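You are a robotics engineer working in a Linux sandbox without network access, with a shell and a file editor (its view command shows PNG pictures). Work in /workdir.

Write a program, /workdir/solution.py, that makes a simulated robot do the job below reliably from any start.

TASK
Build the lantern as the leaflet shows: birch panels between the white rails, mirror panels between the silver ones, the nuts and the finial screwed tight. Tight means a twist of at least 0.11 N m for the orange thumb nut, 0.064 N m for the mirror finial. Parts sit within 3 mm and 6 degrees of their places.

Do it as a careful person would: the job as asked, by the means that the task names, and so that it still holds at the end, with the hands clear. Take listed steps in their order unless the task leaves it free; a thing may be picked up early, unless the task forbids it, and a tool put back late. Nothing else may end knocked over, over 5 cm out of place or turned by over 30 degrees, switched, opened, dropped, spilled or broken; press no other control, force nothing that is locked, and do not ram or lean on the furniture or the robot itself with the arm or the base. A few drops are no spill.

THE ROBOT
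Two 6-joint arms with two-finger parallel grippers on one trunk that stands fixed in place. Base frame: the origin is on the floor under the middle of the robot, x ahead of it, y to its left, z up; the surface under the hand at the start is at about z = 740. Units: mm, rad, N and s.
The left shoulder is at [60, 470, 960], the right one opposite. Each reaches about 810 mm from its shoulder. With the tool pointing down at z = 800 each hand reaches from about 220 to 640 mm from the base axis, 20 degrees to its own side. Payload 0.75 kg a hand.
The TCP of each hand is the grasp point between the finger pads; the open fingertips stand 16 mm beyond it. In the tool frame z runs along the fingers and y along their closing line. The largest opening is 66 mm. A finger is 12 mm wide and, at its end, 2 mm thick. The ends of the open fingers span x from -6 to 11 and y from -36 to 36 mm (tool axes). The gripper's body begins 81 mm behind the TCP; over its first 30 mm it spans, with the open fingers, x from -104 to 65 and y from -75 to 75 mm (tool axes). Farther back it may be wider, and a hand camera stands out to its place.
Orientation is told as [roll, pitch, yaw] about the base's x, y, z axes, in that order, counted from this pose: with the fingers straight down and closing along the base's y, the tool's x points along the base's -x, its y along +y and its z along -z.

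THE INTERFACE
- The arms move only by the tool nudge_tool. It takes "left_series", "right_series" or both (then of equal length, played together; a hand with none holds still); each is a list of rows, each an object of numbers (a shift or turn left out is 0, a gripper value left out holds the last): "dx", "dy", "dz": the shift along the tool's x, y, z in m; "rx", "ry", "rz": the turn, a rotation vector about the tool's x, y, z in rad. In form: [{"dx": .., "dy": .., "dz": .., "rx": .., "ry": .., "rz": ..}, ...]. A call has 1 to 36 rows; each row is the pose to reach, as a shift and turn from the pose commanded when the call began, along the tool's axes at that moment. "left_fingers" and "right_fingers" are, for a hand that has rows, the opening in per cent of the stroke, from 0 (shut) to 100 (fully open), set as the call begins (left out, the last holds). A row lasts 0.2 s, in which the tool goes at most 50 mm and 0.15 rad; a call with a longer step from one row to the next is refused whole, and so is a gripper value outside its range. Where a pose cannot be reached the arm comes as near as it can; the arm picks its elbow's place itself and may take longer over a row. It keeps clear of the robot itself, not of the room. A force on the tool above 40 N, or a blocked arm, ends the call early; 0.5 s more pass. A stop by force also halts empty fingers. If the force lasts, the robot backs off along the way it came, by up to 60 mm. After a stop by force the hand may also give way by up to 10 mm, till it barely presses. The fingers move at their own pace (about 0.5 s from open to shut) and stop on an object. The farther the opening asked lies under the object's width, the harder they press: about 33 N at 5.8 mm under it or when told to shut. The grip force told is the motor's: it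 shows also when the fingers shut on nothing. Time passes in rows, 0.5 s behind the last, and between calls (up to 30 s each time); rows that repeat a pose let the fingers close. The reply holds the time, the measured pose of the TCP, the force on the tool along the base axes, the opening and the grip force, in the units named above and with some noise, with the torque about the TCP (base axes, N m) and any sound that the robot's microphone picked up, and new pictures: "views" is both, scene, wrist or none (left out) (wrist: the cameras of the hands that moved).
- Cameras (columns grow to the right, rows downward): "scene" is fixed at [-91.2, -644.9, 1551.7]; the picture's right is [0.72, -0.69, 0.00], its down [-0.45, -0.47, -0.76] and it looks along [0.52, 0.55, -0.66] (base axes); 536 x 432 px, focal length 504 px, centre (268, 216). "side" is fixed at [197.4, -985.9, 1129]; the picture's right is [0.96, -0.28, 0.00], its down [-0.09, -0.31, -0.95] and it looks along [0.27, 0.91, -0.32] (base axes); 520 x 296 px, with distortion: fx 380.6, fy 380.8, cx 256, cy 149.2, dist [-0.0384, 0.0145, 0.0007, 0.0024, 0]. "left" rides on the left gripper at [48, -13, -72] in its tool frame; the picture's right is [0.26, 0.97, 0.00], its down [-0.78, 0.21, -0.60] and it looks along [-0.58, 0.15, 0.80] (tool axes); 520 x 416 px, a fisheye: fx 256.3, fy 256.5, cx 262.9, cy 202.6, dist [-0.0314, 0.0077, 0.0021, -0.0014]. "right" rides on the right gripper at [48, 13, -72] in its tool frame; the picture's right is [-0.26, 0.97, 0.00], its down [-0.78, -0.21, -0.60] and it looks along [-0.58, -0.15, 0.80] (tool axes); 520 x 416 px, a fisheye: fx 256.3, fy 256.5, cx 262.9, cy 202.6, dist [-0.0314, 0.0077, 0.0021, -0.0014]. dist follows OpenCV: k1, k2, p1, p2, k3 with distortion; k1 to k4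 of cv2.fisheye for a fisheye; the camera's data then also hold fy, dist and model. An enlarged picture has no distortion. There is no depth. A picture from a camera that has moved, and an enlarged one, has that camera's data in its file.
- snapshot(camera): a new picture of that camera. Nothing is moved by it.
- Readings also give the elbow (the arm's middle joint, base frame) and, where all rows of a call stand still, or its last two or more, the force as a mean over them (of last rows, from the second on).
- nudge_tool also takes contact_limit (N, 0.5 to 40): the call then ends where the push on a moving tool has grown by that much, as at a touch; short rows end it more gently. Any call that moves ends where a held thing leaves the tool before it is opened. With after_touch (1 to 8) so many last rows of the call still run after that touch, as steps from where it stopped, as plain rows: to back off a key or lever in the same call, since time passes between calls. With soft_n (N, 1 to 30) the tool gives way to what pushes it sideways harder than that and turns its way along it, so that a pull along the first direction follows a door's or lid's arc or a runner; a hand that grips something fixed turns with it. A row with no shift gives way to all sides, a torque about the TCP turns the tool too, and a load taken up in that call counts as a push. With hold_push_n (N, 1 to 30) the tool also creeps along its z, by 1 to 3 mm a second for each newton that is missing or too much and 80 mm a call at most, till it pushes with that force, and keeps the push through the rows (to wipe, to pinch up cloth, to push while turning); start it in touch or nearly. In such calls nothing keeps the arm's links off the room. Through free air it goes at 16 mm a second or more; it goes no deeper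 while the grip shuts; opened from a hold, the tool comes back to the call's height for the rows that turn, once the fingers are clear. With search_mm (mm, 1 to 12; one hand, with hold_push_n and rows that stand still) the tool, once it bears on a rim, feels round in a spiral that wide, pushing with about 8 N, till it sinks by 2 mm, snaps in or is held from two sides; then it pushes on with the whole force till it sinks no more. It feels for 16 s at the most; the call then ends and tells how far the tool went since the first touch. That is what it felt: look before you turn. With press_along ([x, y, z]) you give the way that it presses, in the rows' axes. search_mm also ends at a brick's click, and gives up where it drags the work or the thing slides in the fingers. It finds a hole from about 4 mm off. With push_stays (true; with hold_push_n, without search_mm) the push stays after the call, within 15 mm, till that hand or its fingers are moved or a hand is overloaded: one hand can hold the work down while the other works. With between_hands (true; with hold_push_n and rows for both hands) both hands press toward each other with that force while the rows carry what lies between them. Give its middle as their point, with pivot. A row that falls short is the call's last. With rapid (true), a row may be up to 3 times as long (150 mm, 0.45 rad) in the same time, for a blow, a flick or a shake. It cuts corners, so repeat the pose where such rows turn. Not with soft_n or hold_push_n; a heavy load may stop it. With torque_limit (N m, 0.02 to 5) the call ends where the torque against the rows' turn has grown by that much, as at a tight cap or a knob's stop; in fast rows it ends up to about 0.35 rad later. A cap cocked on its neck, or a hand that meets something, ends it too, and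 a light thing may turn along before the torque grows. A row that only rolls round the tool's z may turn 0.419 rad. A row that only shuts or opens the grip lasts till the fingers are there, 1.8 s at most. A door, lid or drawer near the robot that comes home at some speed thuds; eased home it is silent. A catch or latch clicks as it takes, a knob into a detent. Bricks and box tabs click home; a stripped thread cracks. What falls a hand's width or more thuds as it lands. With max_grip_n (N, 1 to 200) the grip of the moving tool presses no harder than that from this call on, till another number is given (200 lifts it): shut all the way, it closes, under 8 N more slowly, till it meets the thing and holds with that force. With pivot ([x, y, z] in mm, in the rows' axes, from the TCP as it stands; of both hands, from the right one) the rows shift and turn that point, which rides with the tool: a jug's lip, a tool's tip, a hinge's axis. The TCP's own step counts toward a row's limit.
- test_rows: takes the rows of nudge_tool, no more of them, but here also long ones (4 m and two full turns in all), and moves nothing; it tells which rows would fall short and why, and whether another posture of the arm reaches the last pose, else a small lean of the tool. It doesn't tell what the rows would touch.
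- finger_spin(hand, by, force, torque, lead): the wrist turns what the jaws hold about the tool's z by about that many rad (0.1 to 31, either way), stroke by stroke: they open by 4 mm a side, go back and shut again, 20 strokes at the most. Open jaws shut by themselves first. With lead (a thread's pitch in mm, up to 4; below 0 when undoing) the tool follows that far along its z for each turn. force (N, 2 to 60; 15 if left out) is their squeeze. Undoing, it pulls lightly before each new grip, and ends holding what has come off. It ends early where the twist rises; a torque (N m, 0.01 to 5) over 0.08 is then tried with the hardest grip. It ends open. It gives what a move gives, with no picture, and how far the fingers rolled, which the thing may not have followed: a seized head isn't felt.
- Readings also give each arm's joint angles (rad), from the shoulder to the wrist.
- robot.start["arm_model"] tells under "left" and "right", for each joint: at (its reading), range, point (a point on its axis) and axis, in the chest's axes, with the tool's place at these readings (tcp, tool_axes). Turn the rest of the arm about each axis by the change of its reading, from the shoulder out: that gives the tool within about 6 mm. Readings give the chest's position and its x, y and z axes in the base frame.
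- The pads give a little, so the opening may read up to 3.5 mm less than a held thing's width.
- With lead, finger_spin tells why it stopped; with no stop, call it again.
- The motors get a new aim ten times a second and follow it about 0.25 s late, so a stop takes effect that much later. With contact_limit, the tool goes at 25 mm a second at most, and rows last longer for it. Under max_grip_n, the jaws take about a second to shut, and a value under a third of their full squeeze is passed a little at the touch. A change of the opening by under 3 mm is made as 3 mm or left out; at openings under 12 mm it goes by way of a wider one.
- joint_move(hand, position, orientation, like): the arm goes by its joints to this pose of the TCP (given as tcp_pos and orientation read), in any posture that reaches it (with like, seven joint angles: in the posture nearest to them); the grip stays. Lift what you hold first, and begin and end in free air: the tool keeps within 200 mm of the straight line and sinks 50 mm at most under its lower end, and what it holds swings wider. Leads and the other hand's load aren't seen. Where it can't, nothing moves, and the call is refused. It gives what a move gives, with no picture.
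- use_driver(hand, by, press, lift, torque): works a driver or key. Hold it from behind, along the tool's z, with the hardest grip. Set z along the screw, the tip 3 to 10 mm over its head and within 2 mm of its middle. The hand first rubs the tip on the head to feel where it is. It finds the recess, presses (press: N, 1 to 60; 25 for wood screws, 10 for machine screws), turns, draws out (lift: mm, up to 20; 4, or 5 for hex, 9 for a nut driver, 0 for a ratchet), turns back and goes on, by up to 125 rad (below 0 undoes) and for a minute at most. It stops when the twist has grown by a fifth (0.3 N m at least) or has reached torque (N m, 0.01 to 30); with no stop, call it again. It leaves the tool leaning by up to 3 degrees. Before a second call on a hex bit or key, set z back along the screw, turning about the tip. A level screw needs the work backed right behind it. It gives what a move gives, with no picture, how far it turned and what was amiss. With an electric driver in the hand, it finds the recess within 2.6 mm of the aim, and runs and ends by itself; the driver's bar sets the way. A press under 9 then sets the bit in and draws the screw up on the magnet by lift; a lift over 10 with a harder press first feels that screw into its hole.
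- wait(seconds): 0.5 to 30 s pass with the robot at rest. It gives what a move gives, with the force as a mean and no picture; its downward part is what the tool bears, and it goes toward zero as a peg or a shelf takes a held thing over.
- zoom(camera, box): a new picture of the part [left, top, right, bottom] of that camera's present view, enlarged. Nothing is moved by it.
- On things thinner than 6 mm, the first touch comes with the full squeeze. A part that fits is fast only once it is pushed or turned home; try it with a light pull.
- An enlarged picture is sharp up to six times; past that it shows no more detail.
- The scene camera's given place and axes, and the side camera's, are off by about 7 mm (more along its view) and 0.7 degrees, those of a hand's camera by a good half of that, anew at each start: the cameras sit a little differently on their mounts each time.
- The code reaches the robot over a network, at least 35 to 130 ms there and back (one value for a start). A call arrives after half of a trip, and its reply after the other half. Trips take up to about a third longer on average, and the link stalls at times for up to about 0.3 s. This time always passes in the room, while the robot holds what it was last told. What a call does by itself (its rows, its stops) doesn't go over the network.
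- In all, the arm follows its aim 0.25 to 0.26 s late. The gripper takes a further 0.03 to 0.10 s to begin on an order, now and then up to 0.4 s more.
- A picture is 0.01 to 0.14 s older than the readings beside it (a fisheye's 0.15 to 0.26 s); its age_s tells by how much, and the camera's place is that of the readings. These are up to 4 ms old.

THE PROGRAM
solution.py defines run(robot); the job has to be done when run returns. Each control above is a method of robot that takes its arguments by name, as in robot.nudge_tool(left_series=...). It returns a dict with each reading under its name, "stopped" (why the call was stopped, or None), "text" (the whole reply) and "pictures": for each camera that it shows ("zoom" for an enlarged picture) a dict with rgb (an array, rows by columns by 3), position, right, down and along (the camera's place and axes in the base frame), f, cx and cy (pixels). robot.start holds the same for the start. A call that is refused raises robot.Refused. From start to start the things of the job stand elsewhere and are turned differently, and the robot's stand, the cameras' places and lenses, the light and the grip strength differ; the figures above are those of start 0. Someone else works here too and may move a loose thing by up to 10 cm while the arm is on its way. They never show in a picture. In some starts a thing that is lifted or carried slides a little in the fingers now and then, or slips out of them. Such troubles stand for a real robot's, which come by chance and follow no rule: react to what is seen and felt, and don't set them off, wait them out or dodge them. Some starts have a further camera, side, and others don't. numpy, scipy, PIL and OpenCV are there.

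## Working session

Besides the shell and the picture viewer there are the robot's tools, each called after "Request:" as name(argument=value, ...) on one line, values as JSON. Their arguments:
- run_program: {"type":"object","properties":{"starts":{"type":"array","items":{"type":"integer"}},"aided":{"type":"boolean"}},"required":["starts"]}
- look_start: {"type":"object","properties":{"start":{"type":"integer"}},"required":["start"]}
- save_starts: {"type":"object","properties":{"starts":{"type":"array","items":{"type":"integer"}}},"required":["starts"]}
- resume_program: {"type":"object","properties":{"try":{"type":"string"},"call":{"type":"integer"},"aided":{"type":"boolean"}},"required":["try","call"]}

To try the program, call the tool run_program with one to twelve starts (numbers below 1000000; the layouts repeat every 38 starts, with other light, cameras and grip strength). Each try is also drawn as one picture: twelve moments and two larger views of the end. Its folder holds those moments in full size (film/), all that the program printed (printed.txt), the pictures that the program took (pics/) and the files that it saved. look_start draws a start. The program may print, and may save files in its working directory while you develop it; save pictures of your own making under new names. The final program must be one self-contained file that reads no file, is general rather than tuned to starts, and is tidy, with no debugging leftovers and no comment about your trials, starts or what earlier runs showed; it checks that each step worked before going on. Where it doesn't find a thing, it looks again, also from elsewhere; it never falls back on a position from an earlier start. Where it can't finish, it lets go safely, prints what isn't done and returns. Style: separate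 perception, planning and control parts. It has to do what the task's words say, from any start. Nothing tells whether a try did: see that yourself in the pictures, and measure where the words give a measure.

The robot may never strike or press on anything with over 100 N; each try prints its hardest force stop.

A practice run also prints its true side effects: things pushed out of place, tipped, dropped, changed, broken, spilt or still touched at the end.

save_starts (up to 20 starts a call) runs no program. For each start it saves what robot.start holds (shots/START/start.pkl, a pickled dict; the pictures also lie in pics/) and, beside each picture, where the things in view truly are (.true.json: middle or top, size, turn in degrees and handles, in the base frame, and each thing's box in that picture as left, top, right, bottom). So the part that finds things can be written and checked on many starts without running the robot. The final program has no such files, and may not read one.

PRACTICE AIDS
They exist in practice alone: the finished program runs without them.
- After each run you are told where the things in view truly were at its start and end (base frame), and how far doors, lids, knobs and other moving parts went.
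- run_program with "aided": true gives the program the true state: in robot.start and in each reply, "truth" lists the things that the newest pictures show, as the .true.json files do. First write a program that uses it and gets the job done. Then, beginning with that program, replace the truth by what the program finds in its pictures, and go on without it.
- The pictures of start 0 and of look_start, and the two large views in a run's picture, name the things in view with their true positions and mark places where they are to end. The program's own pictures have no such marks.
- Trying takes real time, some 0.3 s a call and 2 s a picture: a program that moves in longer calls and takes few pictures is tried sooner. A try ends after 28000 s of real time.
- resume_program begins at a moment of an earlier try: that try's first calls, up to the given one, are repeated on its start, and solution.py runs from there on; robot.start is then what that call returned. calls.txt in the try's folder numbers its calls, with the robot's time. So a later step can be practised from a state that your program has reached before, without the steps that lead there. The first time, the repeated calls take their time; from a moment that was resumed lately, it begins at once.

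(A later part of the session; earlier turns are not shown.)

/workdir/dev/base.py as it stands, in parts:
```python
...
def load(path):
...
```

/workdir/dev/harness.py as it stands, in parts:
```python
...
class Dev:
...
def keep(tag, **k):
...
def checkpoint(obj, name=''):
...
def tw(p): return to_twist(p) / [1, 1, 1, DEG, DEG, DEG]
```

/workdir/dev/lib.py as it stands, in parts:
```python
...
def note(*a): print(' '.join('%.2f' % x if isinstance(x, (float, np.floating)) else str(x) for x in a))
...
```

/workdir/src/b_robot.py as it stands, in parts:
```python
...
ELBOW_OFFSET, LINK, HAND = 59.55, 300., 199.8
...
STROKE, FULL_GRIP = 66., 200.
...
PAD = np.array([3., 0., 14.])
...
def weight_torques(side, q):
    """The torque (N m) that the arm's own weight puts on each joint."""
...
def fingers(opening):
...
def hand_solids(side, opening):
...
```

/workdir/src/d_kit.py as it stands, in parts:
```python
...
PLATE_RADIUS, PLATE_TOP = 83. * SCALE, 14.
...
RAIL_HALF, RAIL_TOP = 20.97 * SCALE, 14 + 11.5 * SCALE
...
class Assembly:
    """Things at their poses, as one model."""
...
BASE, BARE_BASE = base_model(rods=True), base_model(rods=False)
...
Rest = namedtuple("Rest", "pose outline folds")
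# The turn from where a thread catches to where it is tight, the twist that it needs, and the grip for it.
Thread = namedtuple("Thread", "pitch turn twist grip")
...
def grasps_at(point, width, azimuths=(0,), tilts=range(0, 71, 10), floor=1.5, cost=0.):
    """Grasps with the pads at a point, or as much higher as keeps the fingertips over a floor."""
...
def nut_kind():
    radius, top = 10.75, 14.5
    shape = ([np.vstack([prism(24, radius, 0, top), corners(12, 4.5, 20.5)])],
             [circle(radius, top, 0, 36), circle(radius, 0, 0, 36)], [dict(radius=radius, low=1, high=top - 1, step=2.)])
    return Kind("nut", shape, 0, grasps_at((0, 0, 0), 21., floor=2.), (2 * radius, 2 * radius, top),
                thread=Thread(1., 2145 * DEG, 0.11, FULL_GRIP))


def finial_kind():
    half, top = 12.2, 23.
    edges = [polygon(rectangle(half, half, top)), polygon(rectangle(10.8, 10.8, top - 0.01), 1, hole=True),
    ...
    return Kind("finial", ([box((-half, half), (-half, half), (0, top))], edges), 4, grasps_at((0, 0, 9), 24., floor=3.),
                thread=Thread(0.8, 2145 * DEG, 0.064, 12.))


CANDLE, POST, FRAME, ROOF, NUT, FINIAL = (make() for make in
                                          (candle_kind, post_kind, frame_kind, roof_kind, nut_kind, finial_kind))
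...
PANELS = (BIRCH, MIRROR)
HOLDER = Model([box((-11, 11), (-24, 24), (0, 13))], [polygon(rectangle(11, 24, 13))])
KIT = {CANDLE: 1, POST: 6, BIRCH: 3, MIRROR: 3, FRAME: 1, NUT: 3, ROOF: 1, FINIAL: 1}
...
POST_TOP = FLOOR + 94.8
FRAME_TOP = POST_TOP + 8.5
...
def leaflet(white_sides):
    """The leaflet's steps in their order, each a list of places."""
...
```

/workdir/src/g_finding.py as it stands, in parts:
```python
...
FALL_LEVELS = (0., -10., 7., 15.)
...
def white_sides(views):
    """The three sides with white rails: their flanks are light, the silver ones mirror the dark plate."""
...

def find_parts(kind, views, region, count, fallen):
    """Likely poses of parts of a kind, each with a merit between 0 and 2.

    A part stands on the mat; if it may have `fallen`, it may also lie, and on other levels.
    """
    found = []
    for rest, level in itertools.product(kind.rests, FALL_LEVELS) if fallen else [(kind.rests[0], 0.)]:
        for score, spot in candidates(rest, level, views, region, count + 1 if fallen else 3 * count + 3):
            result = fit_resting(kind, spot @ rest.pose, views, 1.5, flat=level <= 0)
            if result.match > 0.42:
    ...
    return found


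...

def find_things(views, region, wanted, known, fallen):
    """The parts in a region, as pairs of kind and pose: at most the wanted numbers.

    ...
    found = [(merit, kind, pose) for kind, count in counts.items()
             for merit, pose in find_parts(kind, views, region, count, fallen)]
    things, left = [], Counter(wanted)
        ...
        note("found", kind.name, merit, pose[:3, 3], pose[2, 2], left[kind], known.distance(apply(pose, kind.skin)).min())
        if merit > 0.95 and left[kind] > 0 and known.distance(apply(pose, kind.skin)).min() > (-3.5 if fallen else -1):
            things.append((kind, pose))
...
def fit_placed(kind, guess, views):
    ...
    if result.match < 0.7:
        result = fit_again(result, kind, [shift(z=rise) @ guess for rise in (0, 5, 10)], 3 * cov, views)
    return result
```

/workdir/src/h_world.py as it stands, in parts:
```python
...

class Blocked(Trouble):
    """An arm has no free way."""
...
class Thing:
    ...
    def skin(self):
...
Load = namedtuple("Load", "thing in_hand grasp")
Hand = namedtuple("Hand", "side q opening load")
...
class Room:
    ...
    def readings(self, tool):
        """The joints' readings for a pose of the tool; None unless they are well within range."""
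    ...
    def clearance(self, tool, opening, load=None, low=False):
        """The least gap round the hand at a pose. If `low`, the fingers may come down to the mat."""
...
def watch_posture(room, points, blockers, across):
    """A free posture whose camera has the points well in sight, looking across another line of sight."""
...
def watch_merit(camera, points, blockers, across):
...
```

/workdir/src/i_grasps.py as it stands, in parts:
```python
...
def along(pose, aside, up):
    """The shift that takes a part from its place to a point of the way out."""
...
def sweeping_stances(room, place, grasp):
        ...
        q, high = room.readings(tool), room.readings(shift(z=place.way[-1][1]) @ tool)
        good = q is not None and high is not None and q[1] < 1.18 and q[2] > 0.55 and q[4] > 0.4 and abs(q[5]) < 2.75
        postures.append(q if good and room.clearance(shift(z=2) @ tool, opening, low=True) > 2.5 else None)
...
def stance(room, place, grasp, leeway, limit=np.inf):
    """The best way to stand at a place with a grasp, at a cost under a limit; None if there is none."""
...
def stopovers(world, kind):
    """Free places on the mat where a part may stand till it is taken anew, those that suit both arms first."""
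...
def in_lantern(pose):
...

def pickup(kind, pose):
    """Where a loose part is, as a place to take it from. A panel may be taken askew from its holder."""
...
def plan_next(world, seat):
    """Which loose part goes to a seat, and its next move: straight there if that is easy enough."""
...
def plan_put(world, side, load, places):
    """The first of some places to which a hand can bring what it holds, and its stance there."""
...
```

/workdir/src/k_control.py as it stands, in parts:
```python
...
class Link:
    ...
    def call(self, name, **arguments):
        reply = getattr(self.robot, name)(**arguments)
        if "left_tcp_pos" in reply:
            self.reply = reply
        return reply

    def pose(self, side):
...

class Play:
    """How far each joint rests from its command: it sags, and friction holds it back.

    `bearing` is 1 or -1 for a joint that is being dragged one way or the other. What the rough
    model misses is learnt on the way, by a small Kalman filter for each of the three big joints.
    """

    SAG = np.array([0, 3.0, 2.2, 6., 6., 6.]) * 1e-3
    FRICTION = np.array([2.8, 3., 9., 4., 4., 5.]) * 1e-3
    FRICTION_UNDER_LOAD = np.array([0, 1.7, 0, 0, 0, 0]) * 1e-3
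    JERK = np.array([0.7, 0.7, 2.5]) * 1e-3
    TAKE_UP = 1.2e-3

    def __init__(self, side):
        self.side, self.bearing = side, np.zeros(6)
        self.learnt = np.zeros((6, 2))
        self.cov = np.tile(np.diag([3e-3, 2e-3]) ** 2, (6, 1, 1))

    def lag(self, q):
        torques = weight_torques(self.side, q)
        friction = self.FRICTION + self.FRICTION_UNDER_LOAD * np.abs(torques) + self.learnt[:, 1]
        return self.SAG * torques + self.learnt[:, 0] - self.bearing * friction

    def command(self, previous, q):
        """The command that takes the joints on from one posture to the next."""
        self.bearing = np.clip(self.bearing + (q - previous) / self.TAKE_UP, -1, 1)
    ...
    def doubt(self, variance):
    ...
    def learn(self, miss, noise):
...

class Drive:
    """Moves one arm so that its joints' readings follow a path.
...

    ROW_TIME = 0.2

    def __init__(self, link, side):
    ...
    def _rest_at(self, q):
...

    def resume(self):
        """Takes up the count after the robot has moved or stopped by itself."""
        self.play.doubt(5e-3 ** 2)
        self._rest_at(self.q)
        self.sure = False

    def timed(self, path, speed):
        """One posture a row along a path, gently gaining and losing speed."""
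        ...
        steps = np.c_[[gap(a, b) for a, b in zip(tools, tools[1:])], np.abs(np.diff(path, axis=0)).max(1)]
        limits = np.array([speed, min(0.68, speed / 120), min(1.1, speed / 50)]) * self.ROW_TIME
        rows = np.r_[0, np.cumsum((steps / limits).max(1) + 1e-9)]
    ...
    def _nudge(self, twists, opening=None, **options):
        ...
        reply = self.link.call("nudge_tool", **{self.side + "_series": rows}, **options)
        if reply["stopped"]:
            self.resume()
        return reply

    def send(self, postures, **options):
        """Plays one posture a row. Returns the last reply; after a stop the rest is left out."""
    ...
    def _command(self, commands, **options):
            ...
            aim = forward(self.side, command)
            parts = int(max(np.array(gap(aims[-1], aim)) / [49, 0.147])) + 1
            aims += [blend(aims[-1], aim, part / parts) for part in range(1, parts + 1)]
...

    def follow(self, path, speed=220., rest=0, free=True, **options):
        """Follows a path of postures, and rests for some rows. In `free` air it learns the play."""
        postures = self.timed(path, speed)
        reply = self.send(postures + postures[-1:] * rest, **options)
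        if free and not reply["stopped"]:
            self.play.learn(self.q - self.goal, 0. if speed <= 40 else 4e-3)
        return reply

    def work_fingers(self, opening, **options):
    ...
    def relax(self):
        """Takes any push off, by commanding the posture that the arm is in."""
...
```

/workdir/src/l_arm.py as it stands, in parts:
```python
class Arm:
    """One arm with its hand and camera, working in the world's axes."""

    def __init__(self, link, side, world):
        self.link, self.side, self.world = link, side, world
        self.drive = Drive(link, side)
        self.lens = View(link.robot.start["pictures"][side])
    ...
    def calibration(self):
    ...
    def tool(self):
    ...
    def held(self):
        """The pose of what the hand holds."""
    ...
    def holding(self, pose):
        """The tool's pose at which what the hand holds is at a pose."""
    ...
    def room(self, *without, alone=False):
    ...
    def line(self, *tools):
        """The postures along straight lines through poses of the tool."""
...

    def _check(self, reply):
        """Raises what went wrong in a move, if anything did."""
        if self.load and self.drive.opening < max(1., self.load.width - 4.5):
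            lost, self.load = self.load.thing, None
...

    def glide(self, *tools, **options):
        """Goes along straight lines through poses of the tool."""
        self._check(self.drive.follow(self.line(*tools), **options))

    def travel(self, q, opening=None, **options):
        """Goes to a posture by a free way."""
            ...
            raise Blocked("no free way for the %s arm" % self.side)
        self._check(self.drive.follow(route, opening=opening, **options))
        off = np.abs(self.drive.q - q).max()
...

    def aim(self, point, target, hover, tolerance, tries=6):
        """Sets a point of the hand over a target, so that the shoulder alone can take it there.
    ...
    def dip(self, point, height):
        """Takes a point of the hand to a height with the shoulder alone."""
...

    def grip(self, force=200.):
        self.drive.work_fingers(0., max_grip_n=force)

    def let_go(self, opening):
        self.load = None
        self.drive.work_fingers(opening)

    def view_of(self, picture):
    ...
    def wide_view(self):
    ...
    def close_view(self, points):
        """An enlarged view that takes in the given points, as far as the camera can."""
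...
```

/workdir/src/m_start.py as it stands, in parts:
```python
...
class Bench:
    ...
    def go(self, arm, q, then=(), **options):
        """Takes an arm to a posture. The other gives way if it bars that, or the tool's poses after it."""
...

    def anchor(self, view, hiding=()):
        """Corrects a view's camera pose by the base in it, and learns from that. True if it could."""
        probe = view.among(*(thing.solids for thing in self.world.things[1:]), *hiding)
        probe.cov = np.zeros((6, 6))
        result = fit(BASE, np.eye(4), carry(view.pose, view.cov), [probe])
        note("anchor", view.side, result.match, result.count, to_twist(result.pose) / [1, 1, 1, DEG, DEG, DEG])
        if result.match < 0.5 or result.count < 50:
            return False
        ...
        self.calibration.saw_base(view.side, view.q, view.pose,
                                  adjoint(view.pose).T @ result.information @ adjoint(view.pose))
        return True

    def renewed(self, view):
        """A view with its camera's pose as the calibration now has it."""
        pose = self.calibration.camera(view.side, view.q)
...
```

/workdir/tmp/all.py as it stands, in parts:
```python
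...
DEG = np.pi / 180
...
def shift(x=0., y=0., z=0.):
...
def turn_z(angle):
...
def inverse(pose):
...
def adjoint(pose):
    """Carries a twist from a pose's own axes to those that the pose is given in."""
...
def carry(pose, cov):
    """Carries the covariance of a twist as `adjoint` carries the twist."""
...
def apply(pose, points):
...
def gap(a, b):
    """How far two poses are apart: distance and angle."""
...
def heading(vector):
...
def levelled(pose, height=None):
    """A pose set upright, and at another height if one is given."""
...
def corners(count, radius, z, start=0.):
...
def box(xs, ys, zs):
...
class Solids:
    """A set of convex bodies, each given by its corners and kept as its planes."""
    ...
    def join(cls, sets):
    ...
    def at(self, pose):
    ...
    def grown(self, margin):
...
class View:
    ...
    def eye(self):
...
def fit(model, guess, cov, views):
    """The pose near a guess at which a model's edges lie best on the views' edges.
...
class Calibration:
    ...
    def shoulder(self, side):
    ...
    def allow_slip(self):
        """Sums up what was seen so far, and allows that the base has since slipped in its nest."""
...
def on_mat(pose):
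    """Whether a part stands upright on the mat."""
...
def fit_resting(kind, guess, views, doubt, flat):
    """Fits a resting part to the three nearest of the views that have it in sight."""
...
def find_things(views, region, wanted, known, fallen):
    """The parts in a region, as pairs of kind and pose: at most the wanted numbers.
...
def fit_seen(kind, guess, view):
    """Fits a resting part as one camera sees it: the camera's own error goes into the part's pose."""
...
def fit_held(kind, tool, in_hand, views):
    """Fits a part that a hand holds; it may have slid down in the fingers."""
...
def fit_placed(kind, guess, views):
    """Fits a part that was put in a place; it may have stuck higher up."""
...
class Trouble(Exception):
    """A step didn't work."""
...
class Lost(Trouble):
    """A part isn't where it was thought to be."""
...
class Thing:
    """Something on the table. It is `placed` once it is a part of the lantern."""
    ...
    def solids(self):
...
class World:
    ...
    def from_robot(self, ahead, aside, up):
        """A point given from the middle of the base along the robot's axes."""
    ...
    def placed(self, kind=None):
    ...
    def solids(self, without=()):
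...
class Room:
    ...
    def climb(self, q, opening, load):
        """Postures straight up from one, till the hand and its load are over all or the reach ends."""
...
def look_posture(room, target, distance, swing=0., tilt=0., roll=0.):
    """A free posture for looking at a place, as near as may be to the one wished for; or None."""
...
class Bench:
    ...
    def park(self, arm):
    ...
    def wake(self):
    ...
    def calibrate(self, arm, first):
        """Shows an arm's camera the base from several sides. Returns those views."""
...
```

```bash
cd /workdir && python3 - <<'E'
def sub(path, old, new):
    s=open(path).read(); assert s.count(old)==1,(path,old[:50],s.count(old)); open(path,'w').write(s.replace(old,new))
sub('src/b_robot.py','1.215,','1.23,')
sub('src/i_grasps.py','q[4] > 0.4 ','q[4] > 0.35 ')
sub('src/d_kit.py','grasps_at((0, 0, 0), 21., floor=2.)','grasps_at((0, 0, 0), 21., tilts=(0, 10, 20, 30, 35, 40, 45, 50, 60, 70), floor=2.)')
# ---------------- control
s=open('src/k_control.py').read()
a=s.index('class Play:'); b=s.index('class Drive:')
s=s[:a]+'''class Play:
    """How far each joint rests from its command: it sags, and friction holds it back.

    `bearing` is 1 or -1 for a joint that is being dragged one way or the other.
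    """

    SAG = np.array([0, 3.0, 2.2, 6., 6., 6.]) * 1e-3
    FRICTION = np.array([1.5, 3., 6., 4., 4., 5.]) * 1e-3
    FRICTION_UNDER_LOAD = np.array([0, 1.7, 0, 0, 0, 0]) * 1e-3
    TAKE_UP = 1.2e-3

    def __init__(self, side):
        self.side, self.bearing = side, np.zeros(6)

    def lag(self, q):
        torques = weight_torques(self.side, q)
        return self.SAG * torques - self.bearing * (self.FRICTION + self.FRICTION_UNDER_LOAD * np.abs(torques))

    def command(self, previous, q):
        """The command that takes the joints on from one posture to the next."""
        self.bearing = np.clip(self.bearing + (q - previous) / self.TAKE_UP, -1, 1)
        return q - self.lag(q)


'''+s[b:]
open('src/k_control.py','w').write(s)
sub('src/k_control.py','''        reply = getattr(self.robot, name)(**arguments)
''','''        try:
            reply = getattr(self.robot, name)(**arguments)
        except self.robot.Refused as refusal:
            raise Trouble("the robot refused %s: %s" % (name, refusal))
''')
sub('src/k_control.py','''    ROW_TIME = 0.2
''','''    ROW_TIME, ROW_STEP, SPIN = 0.2, np.array([49, 0.147]), 0.68
''')
sub('src/k_control.py','''    def resume(self):
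        """Takes up the count after the robot has moved or stopped by itself."""
        self.play.doubt(5e-3 ** 2)
        self._rest_at(self.q)
        self.sure = False

    def timed(self, path, speed):''','''    def timed(self, path, speed, spin):''')
sub('src/k_control.py','''np.array([speed, min(0.68, speed / 120), min(1.1, speed / 50)])''','''np.array([speed, spin, 1.6 * spin])''')
sub('src/k_control.py','''        if reply["stopped"]:
            self.resume()
''','''        if reply["stopped"]:
            self._rest_at(self.q)
            self.sure = False
''')
sub('src/k_control.py','''/ [49, 0.147])) + 1''','''/ self.ROW_STEP) / (3 if options.get("rapid") else 1)) + 1''')
sub('src/k_control.py','''    def follow(self, path, speed=220., rest=0, free=True, **options):
        """Follows a path of postures, and rests for some rows. In `free` air it learns the play."""
        postures = self.timed(path, speed)
        reply = self.send(postures + postures[-1:] * rest, **options)
        if free and not reply["stopped"]:
            self.play.learn(self.q - self.goal, 0. if speed <= 40 else 4e-3)
        return reply
''','''    def follow(self, path, speed=220., spin=None, wait=0, rest=0, **options):
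        """Follows a path of postures. It may wait for some rows before that, and rest for some after."""
        spin = spin or min(self.SPIN, speed / 90)
        if spin > self.SPIN:
            options["rapid"] = True
        postures = self.timed(path, speed, spin)
        return self.send([self.goal] * wait + postures + postures[-1:] * rest, **options)
''')
# ---------------- arm
sub('src/l_arm.py','self.load.width - 4.5','self.load.grasp.width - self.PAD_GIVE')
sub('src/l_arm.py','''working in the world's axes."""

''','''working in the world's axes."""

    PAD_GIVE = 4.5

''')
sub('src/l_arm.py','''        if self.load and self.drive.opening < max(1., self.load.grasp.width - self.PAD_GIVE):
''','''        if self.load and not self.feels(self.load.grasp.width):
''')
sub('src/l_arm.py','''    def _check(self, reply):
''','''    def feels(self, width):
        """Whether the shut fingers have something of a width between them."""
        return self.drive.opening > max(1., width - self.PAD_GIVE)

    def _check(self, reply):
''')
sub('src/l_arm.py','''    def glide(self, *tools, **options):
        """Goes along straight lines through poses of the tool."""
        self._check(self.drive.follow(self.line(*tools), **options))
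''','''    def follow(self, path, **options):
        self._check(self.drive.follow(path, **options))

    def glide(self, *tools, **options):
        """Goes along straight lines through poses of the tool."""
        self.follow(self.line(*tools), **options)
''')
sub('src/l_arm.py','self._check(self.drive.follow(route, opening=opening, **options))','self.follow(route, opening=opening, **options)')
sub('src/l_arm.py','tolerance, tries=6):','tolerance, tries=8):')
sub('src/l_arm.py','''    def grip(self, force=200.):
        self.drive.work_fingers(0., max_grip_n=force)

    def let_go(self, opening):
        self.load = None
        self.drive.work_fingers(opening)
''','''    def grip(self, force=FULL_GRIP):
        self.drive.work_fingers(0., max_grip_n=force)

    def let_go(self, opening):
        self.load = None
        self.drive.work_fingers(opening)

    def back_out(self):
        """Goes straight up from wherever the hand is."""
        self.drive.relax()
        self.drive.follow(self.room(alone=True).climb(self.drive.goal, self.drive.opening, self.load), speed=60.)

    def twist(self, axis):
        """The torque that is read about the vertical through a point (N m), the joints' friction included."""
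        force, torque = (self.calibration.root[:3, :3] @ self.link.reply[self.side + name]
                         for name in ("_force", "_wrist_torque"))
        return (torque + np.cross(self.tool[:3, 3] - axis, force) / 1000)[2]
''')
# ---------------- bench
sub('src/m_start.py','''    def anchor(self, view, hiding=()):
        """Corrects a view's camera pose by the base in it, and learns from that. True if it could."""
        probe = view.among(*(thing.solids for thing in self.world.things[1:]), *hiding)
        probe.cov = np.zeros((6, 6))
        result = fit(BASE, np.eye(4), carry(view.pose, view.cov), [probe])
''','''    def anchor(self, view, *hiding):
        """Corrects a view's camera pose by the lantern in it, and learns from that. True if it could."""
        loose, root = [thing for thing in self.world.things if not thing.placed], self.calibration.root
        probe = view.among(*(thing.solids for thing in loose), *hiding)
        probe.cov = np.zeros((6, 6))
        result = fit(Assembly(self.world.placed()), np.eye(4), carry(view.pose, view.cov), [probe])
''')
sub('src/m_start.py','''        if result.match < 0.5 or result.count < 50:''','''        keep("anchor", views=[probe], kind=Assembly(self.world.placed()), pose=result.pose, guess=np.eye(4), cov=carry(view.pose, view.cov)) if len(self.world.placed()) > 1 else None
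        if result.match < 0.48 or result.count < 50:''')
sub('src/m_start.py','''adjoint(view.pose))
        return True
''','''adjoint(view.pose))
        for thing in loose:
            thing.pose = self.calibration.root @ inverse(root) @ thing.pose
        return True
''')
E
cat > src/n_look.py <<'E'


# ======================================================================
# The job: looking for parts and at them
# ======================================================================

class Lookout(Bench):
    """Finds the parts, and measures them on the mat, in the hand and in their places."""

    SURVEY = {"right": ((-110, -30), (-110, -200), (-110, -380), (90, -380), (90, -200), (90, -30)),
              "left": ((-110, 30), (-110, 200), (-110, 350), (90, 350), (90, 200), (90, 30))}
    TABLE = box((-220, 200), (-490, 430), (0,))

    def missing(self):
        things = self.world.things + [arm.load.thing for arm in self.arms.values() if arm.load]
        return Counter(KIT) - Counter(thing.kind for thing in things)

    def look_over(self, arm, spots, distance, swing=0.):
        views = []
        for spot in spots:
            q = look_posture(arm.room(alone=True), spot, distance, swing, -5 * DEG)
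            if q is not None:
                self.go(arm, q, opening=STROKE, rest=1)
                views.append(arm.wide_view())
                self.anchor(views[-1])
        return views

    def take_stock(self, views, region):
        """Strikes out the loose parts that the views show to be gone, and adds those that they show in a region."""
        views, world = [self.renewed(view) for view in views], self.world
        for thing in [thing for kind in KIT for thing in world.loose(kind)]:
            among = [view.among(world.solids([thing])) for view in views]
            result = fit_resting(thing.kind, thing.pose, among, 2., on_mat(thing.pose))
            note("still", thing.kind.name, result.match, result.count) if result.match < 0.5 else None
            if result.count > 100 and result.match < 0.3:
                world.things.remove(thing)
        keep("stock", views=views, region=region, wanted=self.missing(), things=world.things, root=self.calibration.root, truth=Dev.truth)
        for fallen in (False, True):
            among = [view.among(world.solids()) for view in views]
            for kind, pose in find_things(among, region, self.missing(), world.solids(), fallen):
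                world.things.append(Thing(kind, pose))
                if kind in PANELS and on_mat(pose):
                    world.things.append(Thing(HOLDER, pose))
        note("missing", {kind.name: count for kind, count in self.missing().items()})

    def survey(self, views=()):
        """Looks over the whole table, again from elsewhere while something is missing."""
        views = list(views)
        for distance, swing, offset in ((340, 0, 0), (270, 25, 45), (290, -25, -45)):
            for side, arm in self.arms.items():
                spots = [self.world.from_robot(ahead + offset / 2, aside + offset, 0) for ahead, aside in self.SURVEY[side]]
                views += self.look_over(arm, spots, distance, swing * DEG)
            self.take_stock(views[-16:], np.array([self.world.from_robot(*corner) for corner in self.TABLE]))
            if not self.missing():
                break

    def search(self, place):
        """Looks round a place for what is missing."""
        arm = min(self.arms.values(), key=lambda arm: np.linalg.norm(place - self.calibration.shoulder(arm.side)))
        spots = corners(4, 80., 0.) + [*place[:2], 0]
        self.take_stock(self.look_over(arm, spots, 280.), box((-160, 160), (-160, 160), (0,)) + place)

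    def check_on(self, arm, thing):
        """Measures a loose part with the camera of the hand that is about to take it."""
        kind = thing.kind
        view = arm.close_view(apply(thing.pose, kind.skin * [1.1, 1.1, 1])).among(self.world.solids([thing]))
        result = fit_seen(kind, thing.pose, view)
        note("seen", kind.name, result.match, result.count, tw(inverse(thing.pose) @ result.pose))
        keep("seen", views=[view], kind=kind, pose=result.pose, guess=thing.pose)
        if result.match < 0.45 or result.count < 20:
            raise Lost(thing, "the %s isn't where it was" % kind.name)
        thing.pose = levelled(result.pose) if on_mat(thing.pose) else result.pose

    def close_views(self, kind, pose):
        """Both cameras' enlarged views of a part. At the lantern they take that in too, and are anchored on it."""
        points, views = apply(pose, kind.skin * [1.2, 1.2, 1.1]), []
        if in_lantern(pose):
            points = np.vstack([points, corners(6, PLATE_RADIUS, RAIL_TOP if points[:, 2].min() < POST_TOP - 5 or kind is POST else FRAME_TOP)])
            self.calibration.allow_slip()
        for arm in self.arms.values():
            view = arm.close_view(points)
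            if in_lantern(pose):
                self.anchor(view, kind.solids.at(pose).grown(2))
            views.append(view.among(self.world.solids()))
        return views

    def check_load(self, arm):
        """Measures where the part is that a hand holds."""
        kind = arm.load.thing.kind
        views = self.close_views(kind, arm.held)
        result = fit_held(kind, arm.tool, arm.load.in_hand, views)
        note("held", kind.name, result.match, result.count, result.pose[:3, 3] - arm.held[:3, 3], tw(inverse(arm.held) @ result.pose)[3:], np.sqrt(np.diag(result.cov))[:3])
        keep("held", views=views, kind=kind, pose=result.pose, guess=arm.held, tool=arm.tool)
        if result.match > 0.4 and result.count > 15:
            arm.load = arm.load._replace(in_hand=inverse(arm.tool) @ result.pose)

    def check_place(self, kind, pose):
        """Measures a part that is thought to be at a pose. Returns its pose, or None if it isn't about there."""
        views = self.close_views(kind, pose)
        result = fit_placed(kind, pose, views)
        note("placed", kind.name, result.match, result.count, tw(inverse(pose) @ result.pose), np.sqrt(np.diag(result.cov))[:3])
        keep("placed", views=views, kind=kind, pose=result.pose, guess=pose)
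        return result.pose if result.match > 0.45 and result.count > 15 else None
E
```

```text
(no output)
```

```bash
cd /workdir && python3 - <<'E'
def sub(path, old, new):
    s=open(path).read(); assert s.count(old)==1,(path,old[:50],s.count(old)); open(path,'w').write(s.replace(old,new))
sub('src/n_look.py','def take_stock(self, views, region):','def take_stock(self, views, region, fallen):')
sub('src/n_look.py','''        for fallen in (False, True):
            among = [view.among(world.solids()) for view in views]
            for kind, pose in find_things(among, region, self.missing(), world.solids(), fallen):
                world.things.append(Thing(kind, pose))
                if kind in PANELS and on_mat(pose):
                    world.things.append(Thing(HOLDER, pose))
''','''        levels = FALL_LEVELS + (FRAME_TOP,) * len(world.placed(FRAME)) if fallen else None
        among = [view.among(world.solids()) for view in views]
        for kind, pose in find_things(among, region, self.missing(), world.solids(), levels):
            world.things.append(Thing(kind, pose))
            if kind in PANELS and on_mat(pose):
                world.things.append(Thing(HOLDER, pose))
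''')
sub('src/n_look.py','def survey(self, views=()):','def survey(self, views=(), fallen=True):')
sub('src/n_look.py','''            self.take_stock(views[-16:], np.array([self.world.from_robot(*corner) for corner in self.TABLE]))
''','''            self.take_stock(views[-16:], np.array([self.world.from_robot(*corner) for corner in self.TABLE]), fallen)
''')
sub('src/n_look.py','(0,)) + place)','(0,)) + place, fallen=True)')
sub('src/n_look.py','''np.vstack([points, corners(6, PLATE_RADIUS, RAIL_TOP if points[:, 2].min() < POST_TOP - 5 or kind is POST else FRAME_TOP)])''','''np.vstack([points] + [thing.solids.points for thing in self.world.placed()])''')
sub('src/g_finding.py','''def find_parts(kind, views, region, count, fallen):''','''def find_parts(kind, views, region, count, levels):''')
sub('src/g_finding.py','''    A part stands on the mat; if it may have `fallen`, it may also lie, and on other levels.''','''    A part stands on the mat, unless levels are given to which it may have fallen.''')
sub('src/g_finding.py','''itertools.product(kind.rests, FALL_LEVELS) if fallen else''','''itertools.product(kind.rests, levels) if levels else''')
sub('src/g_finding.py','count + 1 if fallen else','count + 2 if levels else')
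sub('src/g_finding.py','def find_things(views, region, wanted, known, fallen):','def find_things(views, region, wanted, known, levels):')
sub('src/g_finding.py','region, count, fallen)]','region, count, levels)]')
sub('src/g_finding.py','(-3.5 if fallen else -1)','(-3.5 if levels else -1)')
sub('src/g_finding.py','for rise in (0, 5, 10)]','for rise in (0, 5, 10, 15)]')
sub('src/d_kit.py','Thread(1., 2145 * DEG, 0.11, FULL_GRIP)','Thread(1., 2130, 0.11, FULL_GRIP)')
sub('src/d_kit.py','Thread(0.8, 2145 * DEG, 0.064, 12.)','Thread(0.8, 2130, 0.064, 8.)')
sub('src/d_kit.py','# The turn from where a thread catches to where it is tight, the twist that it needs, and the grip for it.','# A thread: its pitch, the degrees from where it catches to its seat, the twist that it needs, the grip for that.')
sub('src/i_grasps.py','''def pickup(kind, pose):''','''def sits_in(seat, pose):
    """Whether a part at a pose is well within what its seat allows."""
    off, period = inverse(seat.pose) @ pose, 2 * np.pi / (seat.kind.folds or 360)
    yaw = (heading(off[:2, 0]) + period / 2) % period - period / 2
    return np.linalg.norm(off[:3, 3]) < 2.6 and abs(yaw) < 4.5 * DEG and off[2, 2] > np.cos(4.5 * DEG)


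def way_in(place, put):
    """A part's poses on the way to its place, the place itself last."""
    return [along(put.pose, *step) @ put.pose for step in reversed(place.way)] + [put.pose]


def pickup(kind, pose):''')
E
cat >> src/l_arm.py <<'E'


class Screw:
    """Turns a threaded part down stroke by stroke, clockwise as seen from above.

    `angle` is how far the hand has turned within its sweep and `left` how far the part has yet to
    turn, both in degrees. The last strokes end with the fingers slipping, so the grip sets the twist.
    """

    CATCH, TEST, OVERRUN = 60, 30, 540
    PUSH, RAISE = 5., 1.5
    FAST, SLOW = 1.4, 0.4

    def __init__(self, arm, put):
        self.arm, self.put, self.kind, self.grasp = arm, put, arm.load.thing.kind, arm.load.grasp
        self.thread, self.hold, self.sweep = self.kind.thread, inverse(arm.load.in_hand), round(put.sweep / DEG)
        self.angle, self.left = 0, self.thread.turn

    def pose(self, angle, left):
        return shift(z=self.thread.pitch * max(left, 0) / 360) @ self.put.pose @ turn_z(-angle * DEG)

    def tool(self, over):
        return shift(z=over) @ self.pose(self.angle, self.left) @ self.hold

    def _swing(self, angle, left, over, **options):
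        count = 2 + abs(angle - self.angle) // 6
        steps = np.linspace((self.angle, self.left), (angle, left), count)
        path = [self.arm.readings(shift(z=over) @ self.pose(*step) @ self.hold) for step in steps]
        self.angle, self.left = angle, left
        self.arm.follow(path, **options)

    def start(self):
        """Turns the part a little under a light push, for the thread to catch."""
        by = min(self.CATCH, self.sweep)
        self._swing(by, self.left - by, -self.PUSH, speed=80.)

    def turn(self, by, spin):
        """Grips the part and turns it on."""
        by = min(by, self.sweep - self.angle)
        wait = 2 if self.thread.grip == FULL_GRIP else 4
        self._swing(self.angle + by, self.left - by, 0., spin=spin, wait=wait, opening=0., max_grip_n=self.thread.grip)
        note("stroke", self.angle, self.left, self.arm.drive.opening, self.arm.twist(self.put.pose[:3, 3]), (self.arm.tool @ inverse(self.hold))[:3, 3] - self.pose(self.angle, self.left)[:3, 3])
        if not self.arm.feels(self.grasp.width):
            raise Trouble("the fingers came off the %s" % self.kind.name)

    def turn_back(self):
        """Lets go, and turns back to the first angle at which the fingers fit on the part again."""
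        self.hold = self.grasp.tool
        angle = self.angle % (360 // self.kind.folds) if self.kind.folds else 0
        self._swing(angle, self.left, self.RAISE, spin=self.FAST, wait=2, opening=self.put.opening)
        note("back", (self.arm.tool @ inverse(self.hold))[:3, 3] - self.pose(self.angle, self.left)[:3, 3])

    def run_down(self):
        wrist = np.linalg.norm(apply(self.hold, (0, 0, -HAND))[:2])
        while self.left > 0:
            if self.angle == self.sweep:
                self.turn_back()
            self.turn(self.left, min(self.FAST, np.sqrt(110 / (wrist + 1))))

    def tighten_round(self):
        """Tight once two short strokes have taken the twist, over what the same stroke reads with open fingers."""
        axis, passed = self.put.pose[:3, 3], 0
        self.turn_back()
        self._swing(self.TEST, self.left, 0., spin=self.SLOW)
        idle = self.arm.twist(axis)
        while passed < 2 and self.left > -self.OVERRUN:
            self.turn_back()
            self.turn(self.TEST, self.SLOW)
            note("twist", self.arm.twist(axis) - idle, idle)
            passed += self.arm.twist(axis) - idle > self.thread.twist
        return passed == 2

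    def tighten_square(self):
        """Tight once the part stays behind and its corners force the fingers apart."""
        while self.left > -self.OVERRUN:
            if self.angle == self.sweep:
                self.turn_back()
            self.turn(self.TEST, self.SLOW)
            if self.arm.drive.opening > self.grasp.width + 1.5:
                return True
        return False

    def drive_home(self):
        self.run_down()
        if not (self.tighten_square() if self.kind.folds else self.tighten_round()):
            raise Trouble("the %s doesn't get tight" % self.kind.name)
E
cat > src/o_build.py <<'E'


# ======================================================================
# The job: taking parts and putting them in their places
# ======================================================================

class Handler(Lookout):
    """Takes a part up and puts it down, checking each step."""

    HOVER, PROBE, CAUGHT, PULL = 9., 5.5, 1.5, 4.5
    PECKS = ((0, 0), (0, 0), (1, 0), (-1, 0), (0, 1), (0, -1))

    def take(self, move):
        """Picks a part up. Returns the arm that holds it."""
        thing, take = move.thing, move.take
        arm, rise = self.arms[take.side], pickup(thing.kind, thing.pose).way[-1][1]
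        thing.pose = take.pose
        self.go(arm, arm.readings(shift(z=rise) @ take.tool), [take.tool], opening=STROKE, rest=1)
        self.check_on(arm, thing)
        tool = thing.pose @ inverse(take.pose) @ take.tool
        if gap(tool, take.tool)[0] > 8:
            raise Trouble("the %s has moved" % thing.kind.name)
        arm.drive.work_fingers(take.opening)
        arm.glide(shift(z=rise - 8) @ tool, shift(z=self.HOVER) @ tool, speed=45.)
        arm.aim(PAD, apply(tool, PAD), self.HOVER, min(1., (take.opening - take.grasp.width) / 14))
        arm.dip(PAD, apply(tool, PAD)[2])
        arm.grip()
        note("gripped", arm.drive.opening, tw(inverse(tool) @ arm.tool), self.link.reply[arm.side + "_finger_force"])
        if not arm.feels(take.grasp.width) or arm.drive.opening > take.grasp.width + 3:
            arm.let_go(take.opening)
            raise Lost(thing, "the fingers missed the %s" % thing.kind.name)
        self.world.things.remove(thing)
        arm.load = Load(thing, inverse(take.grasp.tool), take.grasp)
        arm.glide(shift(z=rise) @ tool, speed=45.)
        return arm

    def put(self, arm, places):
        """Puts what a hand holds at the first of some places that it can reach."""
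        thing = arm.load.thing
        place, put = self.bring(arm, places)
        screw = self.engage(arm, place, put) if place.mouth else None
        if screw:
            self.tighten(arm, screw)
        else:
            self.lower(arm, place, put.pose)
        arm.drive.relax()
        arm.let_go(put.opening)
        arm.glide(shift(z=min(45., place.way[-1][1] + 15)) @ arm.goal, speed=50.)
        arm.drive.work_fingers(STROKE)
        self.confirm(thing, place, levelled(put.pose, place.pose[2, 3]))

    def bring(self, arm, places):
        """Carries a held part to just short of a place, and measures it there. Returns the place and the stance."""
        for _ in range(3):
            place, put = plan_put(self.world, arm.side, arm.load, places)
            way = way_in(place, put)
            turned = [put.pose @ turn_z(-angle) for angle in np.arange(put.sweep, 0, -0.6)]
            tools = [arm.holding(pose) for pose in way + turned]
            self.go(arm, arm.readings(tools[0]), tools)
            self.watch(arm, place, put.pose, tools)
            arm.glide(tools[len(way) // 2 - 1], speed=70., rest=1)
            self.check_load(arm)
            if gap(arm.holding(put.pose), put.tool)[0] < 6:
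                return place, put
            arm.back_out()
        raise Trouble("the %s doesn't keep still in the hand" % place.kind.name)

    def watch(self, arm, place, pose, tools):
        """Sets the other arm's camera where it sees a part meet its place, clear of some poses of the tool."""
        watcher, kind = arm.other, place.kind
        room = self.world.room(watcher.side, [Hand(arm.side, arm.readings(tool), STROKE, arm.load) for tool in tools])
        meeting = levelled(pose, (place.mouth or 0.) + self.HOVER)
        points = apply(meeting, kind.skin[kind.skin[:, 2] < 12])
        blockers = Solids.join([self.world.solids(), hand_solids(arm.side, arm.load.grasp.width).at(arm.holding(meeting))])
        sight = points.mean(0) - (arm.holding(meeting) @ self.calibration.mount[arm.side])[:3, 3]
        sight /= np.linalg.norm(sight)
        best = watch_posture(room, points, blockers, sight)
        camera = watcher.tool @ self.calibration.mount[watcher.side]
        ray = apply(inverse(camera), points.mean(0))
        sees = ray[1] < 0.25 * ray[2] and np.hypot(*ray[:2]) < 0.6 * ray[2]
        stays = room.clearance(watcher.tool, STROKE) > 15 and (
            best is None or sees and watch_merit(camera, points, blockers, sight) > best[0] - 0.3)
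        note("watch", best and best[0], stays)
        if not stays:
            try:
                watcher.travel(best[1], opening=STROKE) if best else self.park(watcher)
            except Blocked:
                self.park(watcher)

    def engage(self, arm, place, put):
        """Brings a held part down till its place has caught it. On a thread it returns the screw."""
        way = way_in(place, put)
        hover = levelled(put.pose, place.mouth + self.HOVER + 1)
        arm.glide(arm.holding(way[len(way) // 2 - 1]), arm.holding(hover), speed=45.)
        for offset in self.PECKS:
            depth = self.peck(arm, place, put.pose, offset)
            if not put.sweep and depth > self.CAUGHT:
                return None
            if put.sweep and -1.5 < depth < 3.5:
                screw = Screw(arm, put)
                screw.start()
                if self.thread_holds(arm, place):
                    return screw
            arm.glide(shift(z=hover[2, 3] - arm.held[2, 3]) @ arm.tool, arm.holding(hover), speed=45., rest=1)
            self.check_load(arm)
            if gap(arm.held, hover)[1] > 1 * DEG or gap(arm.held, hover)[0] > 3:
                arm.glide(arm.holding(hover), speed=40.)
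        raise Trouble("the %s doesn't go into its place" % place.kind.name)

    def peck(self, arm, place, pose, offset):
        """Sets a held part on the mouth of its place with a light push. Returns how deep it has sunk in."""
        tip = arm.load.in_hand[:3, 3]
        arm.aim(tip, np.r_[apply(pose, (*offset, 0))[:2], place.mouth + 0.5], self.HOVER, 0.5)
        arm.dip(tip, max(place.mouth - self.PROBE, pose[2, 3] - 0.5 if pose[2, 3] > place.pose[2, 3] + 1 else 0.))
        if not place.kind.thread and -0.3 < place.mouth - arm.held[2, 3] <= self.CAUGHT:
            arm.dip(tip, arm.held[2, 3] - 4)
        note("PECK", place.kind.name, offset, arm.held[:3, 3] - [*pose[:2, 3], place.mouth], tw(inverse(pose) @ arm.held)[3:])
        return place.mouth - arm.held[2, 3] if np.linalg.norm((arm.held - pose)[:2, 3]) < 4 else -np.inf

    def thread_holds(self, arm, place):
        """Tries a thread with a light pull: the hand is held back, or the loose part under it comes along."""
        before = arm.held[2, 3]
        arm.dip(arm.load.in_hand[:3, 3], before + self.PULL)
        rise = arm.held[2, 3] - before
        note("PULL", rise)
        if rise > self.PULL / 2 and place.on:
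            carrier, = self.world.placed(place.on)
            self.world.things.remove(carrier)
            seen = self.check_place(carrier.kind, shift(z=rise / 2) @ carrier.pose)
            self.world.things.append(carrier)
            rise -= 0. if seen is None else seen[2, 3] - carrier.pose[2, 3]
        return rise < self.PULL / 2

    def tighten(self, arm, screw):
        """Drives a caught screw home. Where the fingers come off, it makes sure of the part and goes on."""
        thing, arm.load = arm.load.thing, None
        for _ in range(3):
            try:
                return screw.drive_home()
            except Trouble as trouble:
                note("TROUBLE", trouble)
                arm.let_go(screw.put.opening)
                arm.back_out()
            screw.hold, screw.left = screw.grasp.tool, max(screw.left, 0)
            self.go(arm, arm.readings(screw.tool(30.)), rest=1)
            thing.pose = screw.pose(screw.angle, screw.left)
            if self.check_place(thing.kind, thing.pose) is None:
                raise Lost(thing, "the %s has come off its thread" % thing.kind.name)
            arm.glide(screw.tool(screw.RAISE), speed=30.)
        arm.back_out()
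        raise Hopeless("the %s can't be screwed tight" % thing.kind.name)

    def lower(self, arm, place, pose):
        """Lowers a held part, stage by stage, to a pose. If that is on its seat, it is pressed on lightly."""
        end = pose[2, 3] - (3 if pose[2, 3] < place.pose[2, 3] + 1 else 0)
        for _ in range(2):
            height = np.inf
            while height > end and arm.held[2, 3] < height + 8:
                height = max(end, arm.held[2, 3] - 28 if arm.held[2, 3] > end + 34 else end)
                arm.glide(arm.holding(levelled(pose, height)), speed=35.)
                note("lower", height, arm.held[:3, 3] - pose[:3, 3], tw(inverse(pose) @ arm.held)[3:], self.link.reply[arm.side + "_force"])
            off = (arm.held - pose)[:3, 3]
            if off[2] < 2.2 and np.hypot(*off[:2]) < 4:
                return
            arm.drive.relax()
            self.check_load(arm)
        raise Trouble("the %s doesn't go down to its seat" % place.kind.name)

    def confirm(self, thing, place, pose):
        """Takes stock of a part that has been let go at a pose.

        If it is neither to be seen there nor anywhere round about, it is where the hand felt it to be.
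        """
        kind, count = thing.kind, len(self.world.loose(thing.kind))
        thing.placed = bool(kind.thread and place.mouth)
        seen = self.check_place(kind, pose)
        if seen is None and not thing.placed:
            self.search(pose[:3, 3])
        if len(self.world.loose(kind)) <= count:
            thing.pose = pose if seen is None else seen if place.mouth else levelled(seen, 0.)
            self.world.things.append(thing)


class Builder(Handler):
    """Works through the leaflet."""

    TRIES = 9

    def __init__(self, robot):
        super().__init__(robot)
        self.todo = None

    def persist(self, step, tries, seat=None):
        """Repeats a step till it says that it is through, putting right what goes wrong in between."""
        last = "too many tries"
        for _ in range(tries):
            checkpoint(self, seat and seat.kind.name)
            try:
                if step():
                    return
            except Trouble as trouble:
                note("TROUBLE", trouble)
                last = trouble
                self.recover(trouble, seat)
        raise Hopeless(last)

    def recover(self, trouble, seat):
        """Takes the hands up and, if a part has got lost, looks for it: in its seat, then round about."""
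        for arm in self.arms.values():
            arm.back_out()
        if isinstance(trouble, Lost):
            thing, place = trouble.thing, trouble.thing.pose[:3, 3]
            if thing in self.world.things:
                self.world.things.remove(thing)
            seen = self.check_place(seat.kind, seat.pose) if in_lantern(thing.pose) and not seat.kind.thread else None
            if seen is None:
                self.search(place)
            else:
                self.world.things.append(Thing(seat.kind, seen))

    def prepare(self):
        self.wake()
        views = []
        for side in ("right", "left"):
            views += self.calibrate(self.arms[side], first=not views)
            self.park(self.arms[side])
        ahead = self.world.from_robot(1, 0, 0)
        self.todo = [seat for step in leaflet(white_sides(views))
                     for seat in sorted(step, key=lambda seat: -seat.pose[:3, 3] @ ahead)]
        self.survey(views[::4], fallen=False)
        return True

    def build(self):
        while self.todo:
            seat = self.located(self.todo[0])
            self.persist(lambda: self.advance(seat), self.TRIES, seat)
            self.todo.pop(0)

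    def located(self, seat):
        """A seat where the part that carries it has come to sit."""
        if seat.on is None:
            return seat
        carrier, = self.world.placed(seat.on)
        aside = apply(carrier.pose, (0, 0, seat.pose[2, 3] - carrier.pose[2, 3]))[:2]
        return seat._replace(pose=shift(*aside) @ seat.pose)

    def filled(self, seat):
        for thing in self.world.loose(seat.kind):
            thing.placed = not seat.kind.thread and sits_in(seat, thing.pose)
        return any(gap(thing.pose, seat.pose)[0] < 8 for thing in self.world.placed(seat.kind))

    def advance(self, seat):
        """Makes one move toward filling a seat. True if it is filled."""
        arm = next((arm for arm in self.arms.values() if arm.load), None)
        if arm:
            self.put(arm, [seat] + stopovers(self.world, seat.kind))
        elif not self.filled(seat):
            if not self.world.loose(seat.kind):
                self.survey()
            if not self.world.loose(seat.kind):
                raise Hopeless("no %s is to be found" % seat.kind.name)
            move = plan_next(self.world, seat)
            note("PLAN", seat.kind.name, move.take.side, move.cost, np.arccos(-move.put.tool[2, 2]) / DEG, move.place is seat, move.place.pose[:3, 3], move.put.sweep / DEG)
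            self.put(self.take(move), [move.place])
        return self.filled(seat)

    def withdraw(self):
        """Sets down what a hand still holds, and takes both hands clear."""
        for arm in self.arms.values():
            try:
                if arm.load:
                    self.put(arm, stopovers(self.world, arm.load.thing.kind))
                self.park(arm)
            except Trouble as trouble:
                print("The %s hand stays where it is: %s." % (arm.side, trouble))


def run(robot):
    builder = Builder(robot)
    try:
        builder.persist(builder.prepare, 2)
        builder.build()
        print("The lantern is built.")
    except (Hopeless, Trouble) as reason:
        undone = Counter(KIT) - Counter(thing.kind for thing in builder.world.placed())
        print("Not finished: %s. Not in place: %s." % (reason, ", ".join("%d x %s" % (count, kind.name)
                                                                         for kind, count in undone.items())))
    builder.withdraw()
E
python3 - <<'E'
def sub(path, old, new):
    s=open(path).read(); assert s.count(old)==1,(path,old[:50],s.count(old)); open(path,'w').write(s.replace(old,new))
sub('/workdir/src/h_world.py','''class Blocked(Trouble):''','''class Hopeless(Exception):
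    """The job can't be finished."""


class Blocked(Trouble):''')
E
```

```text
(no output)
```

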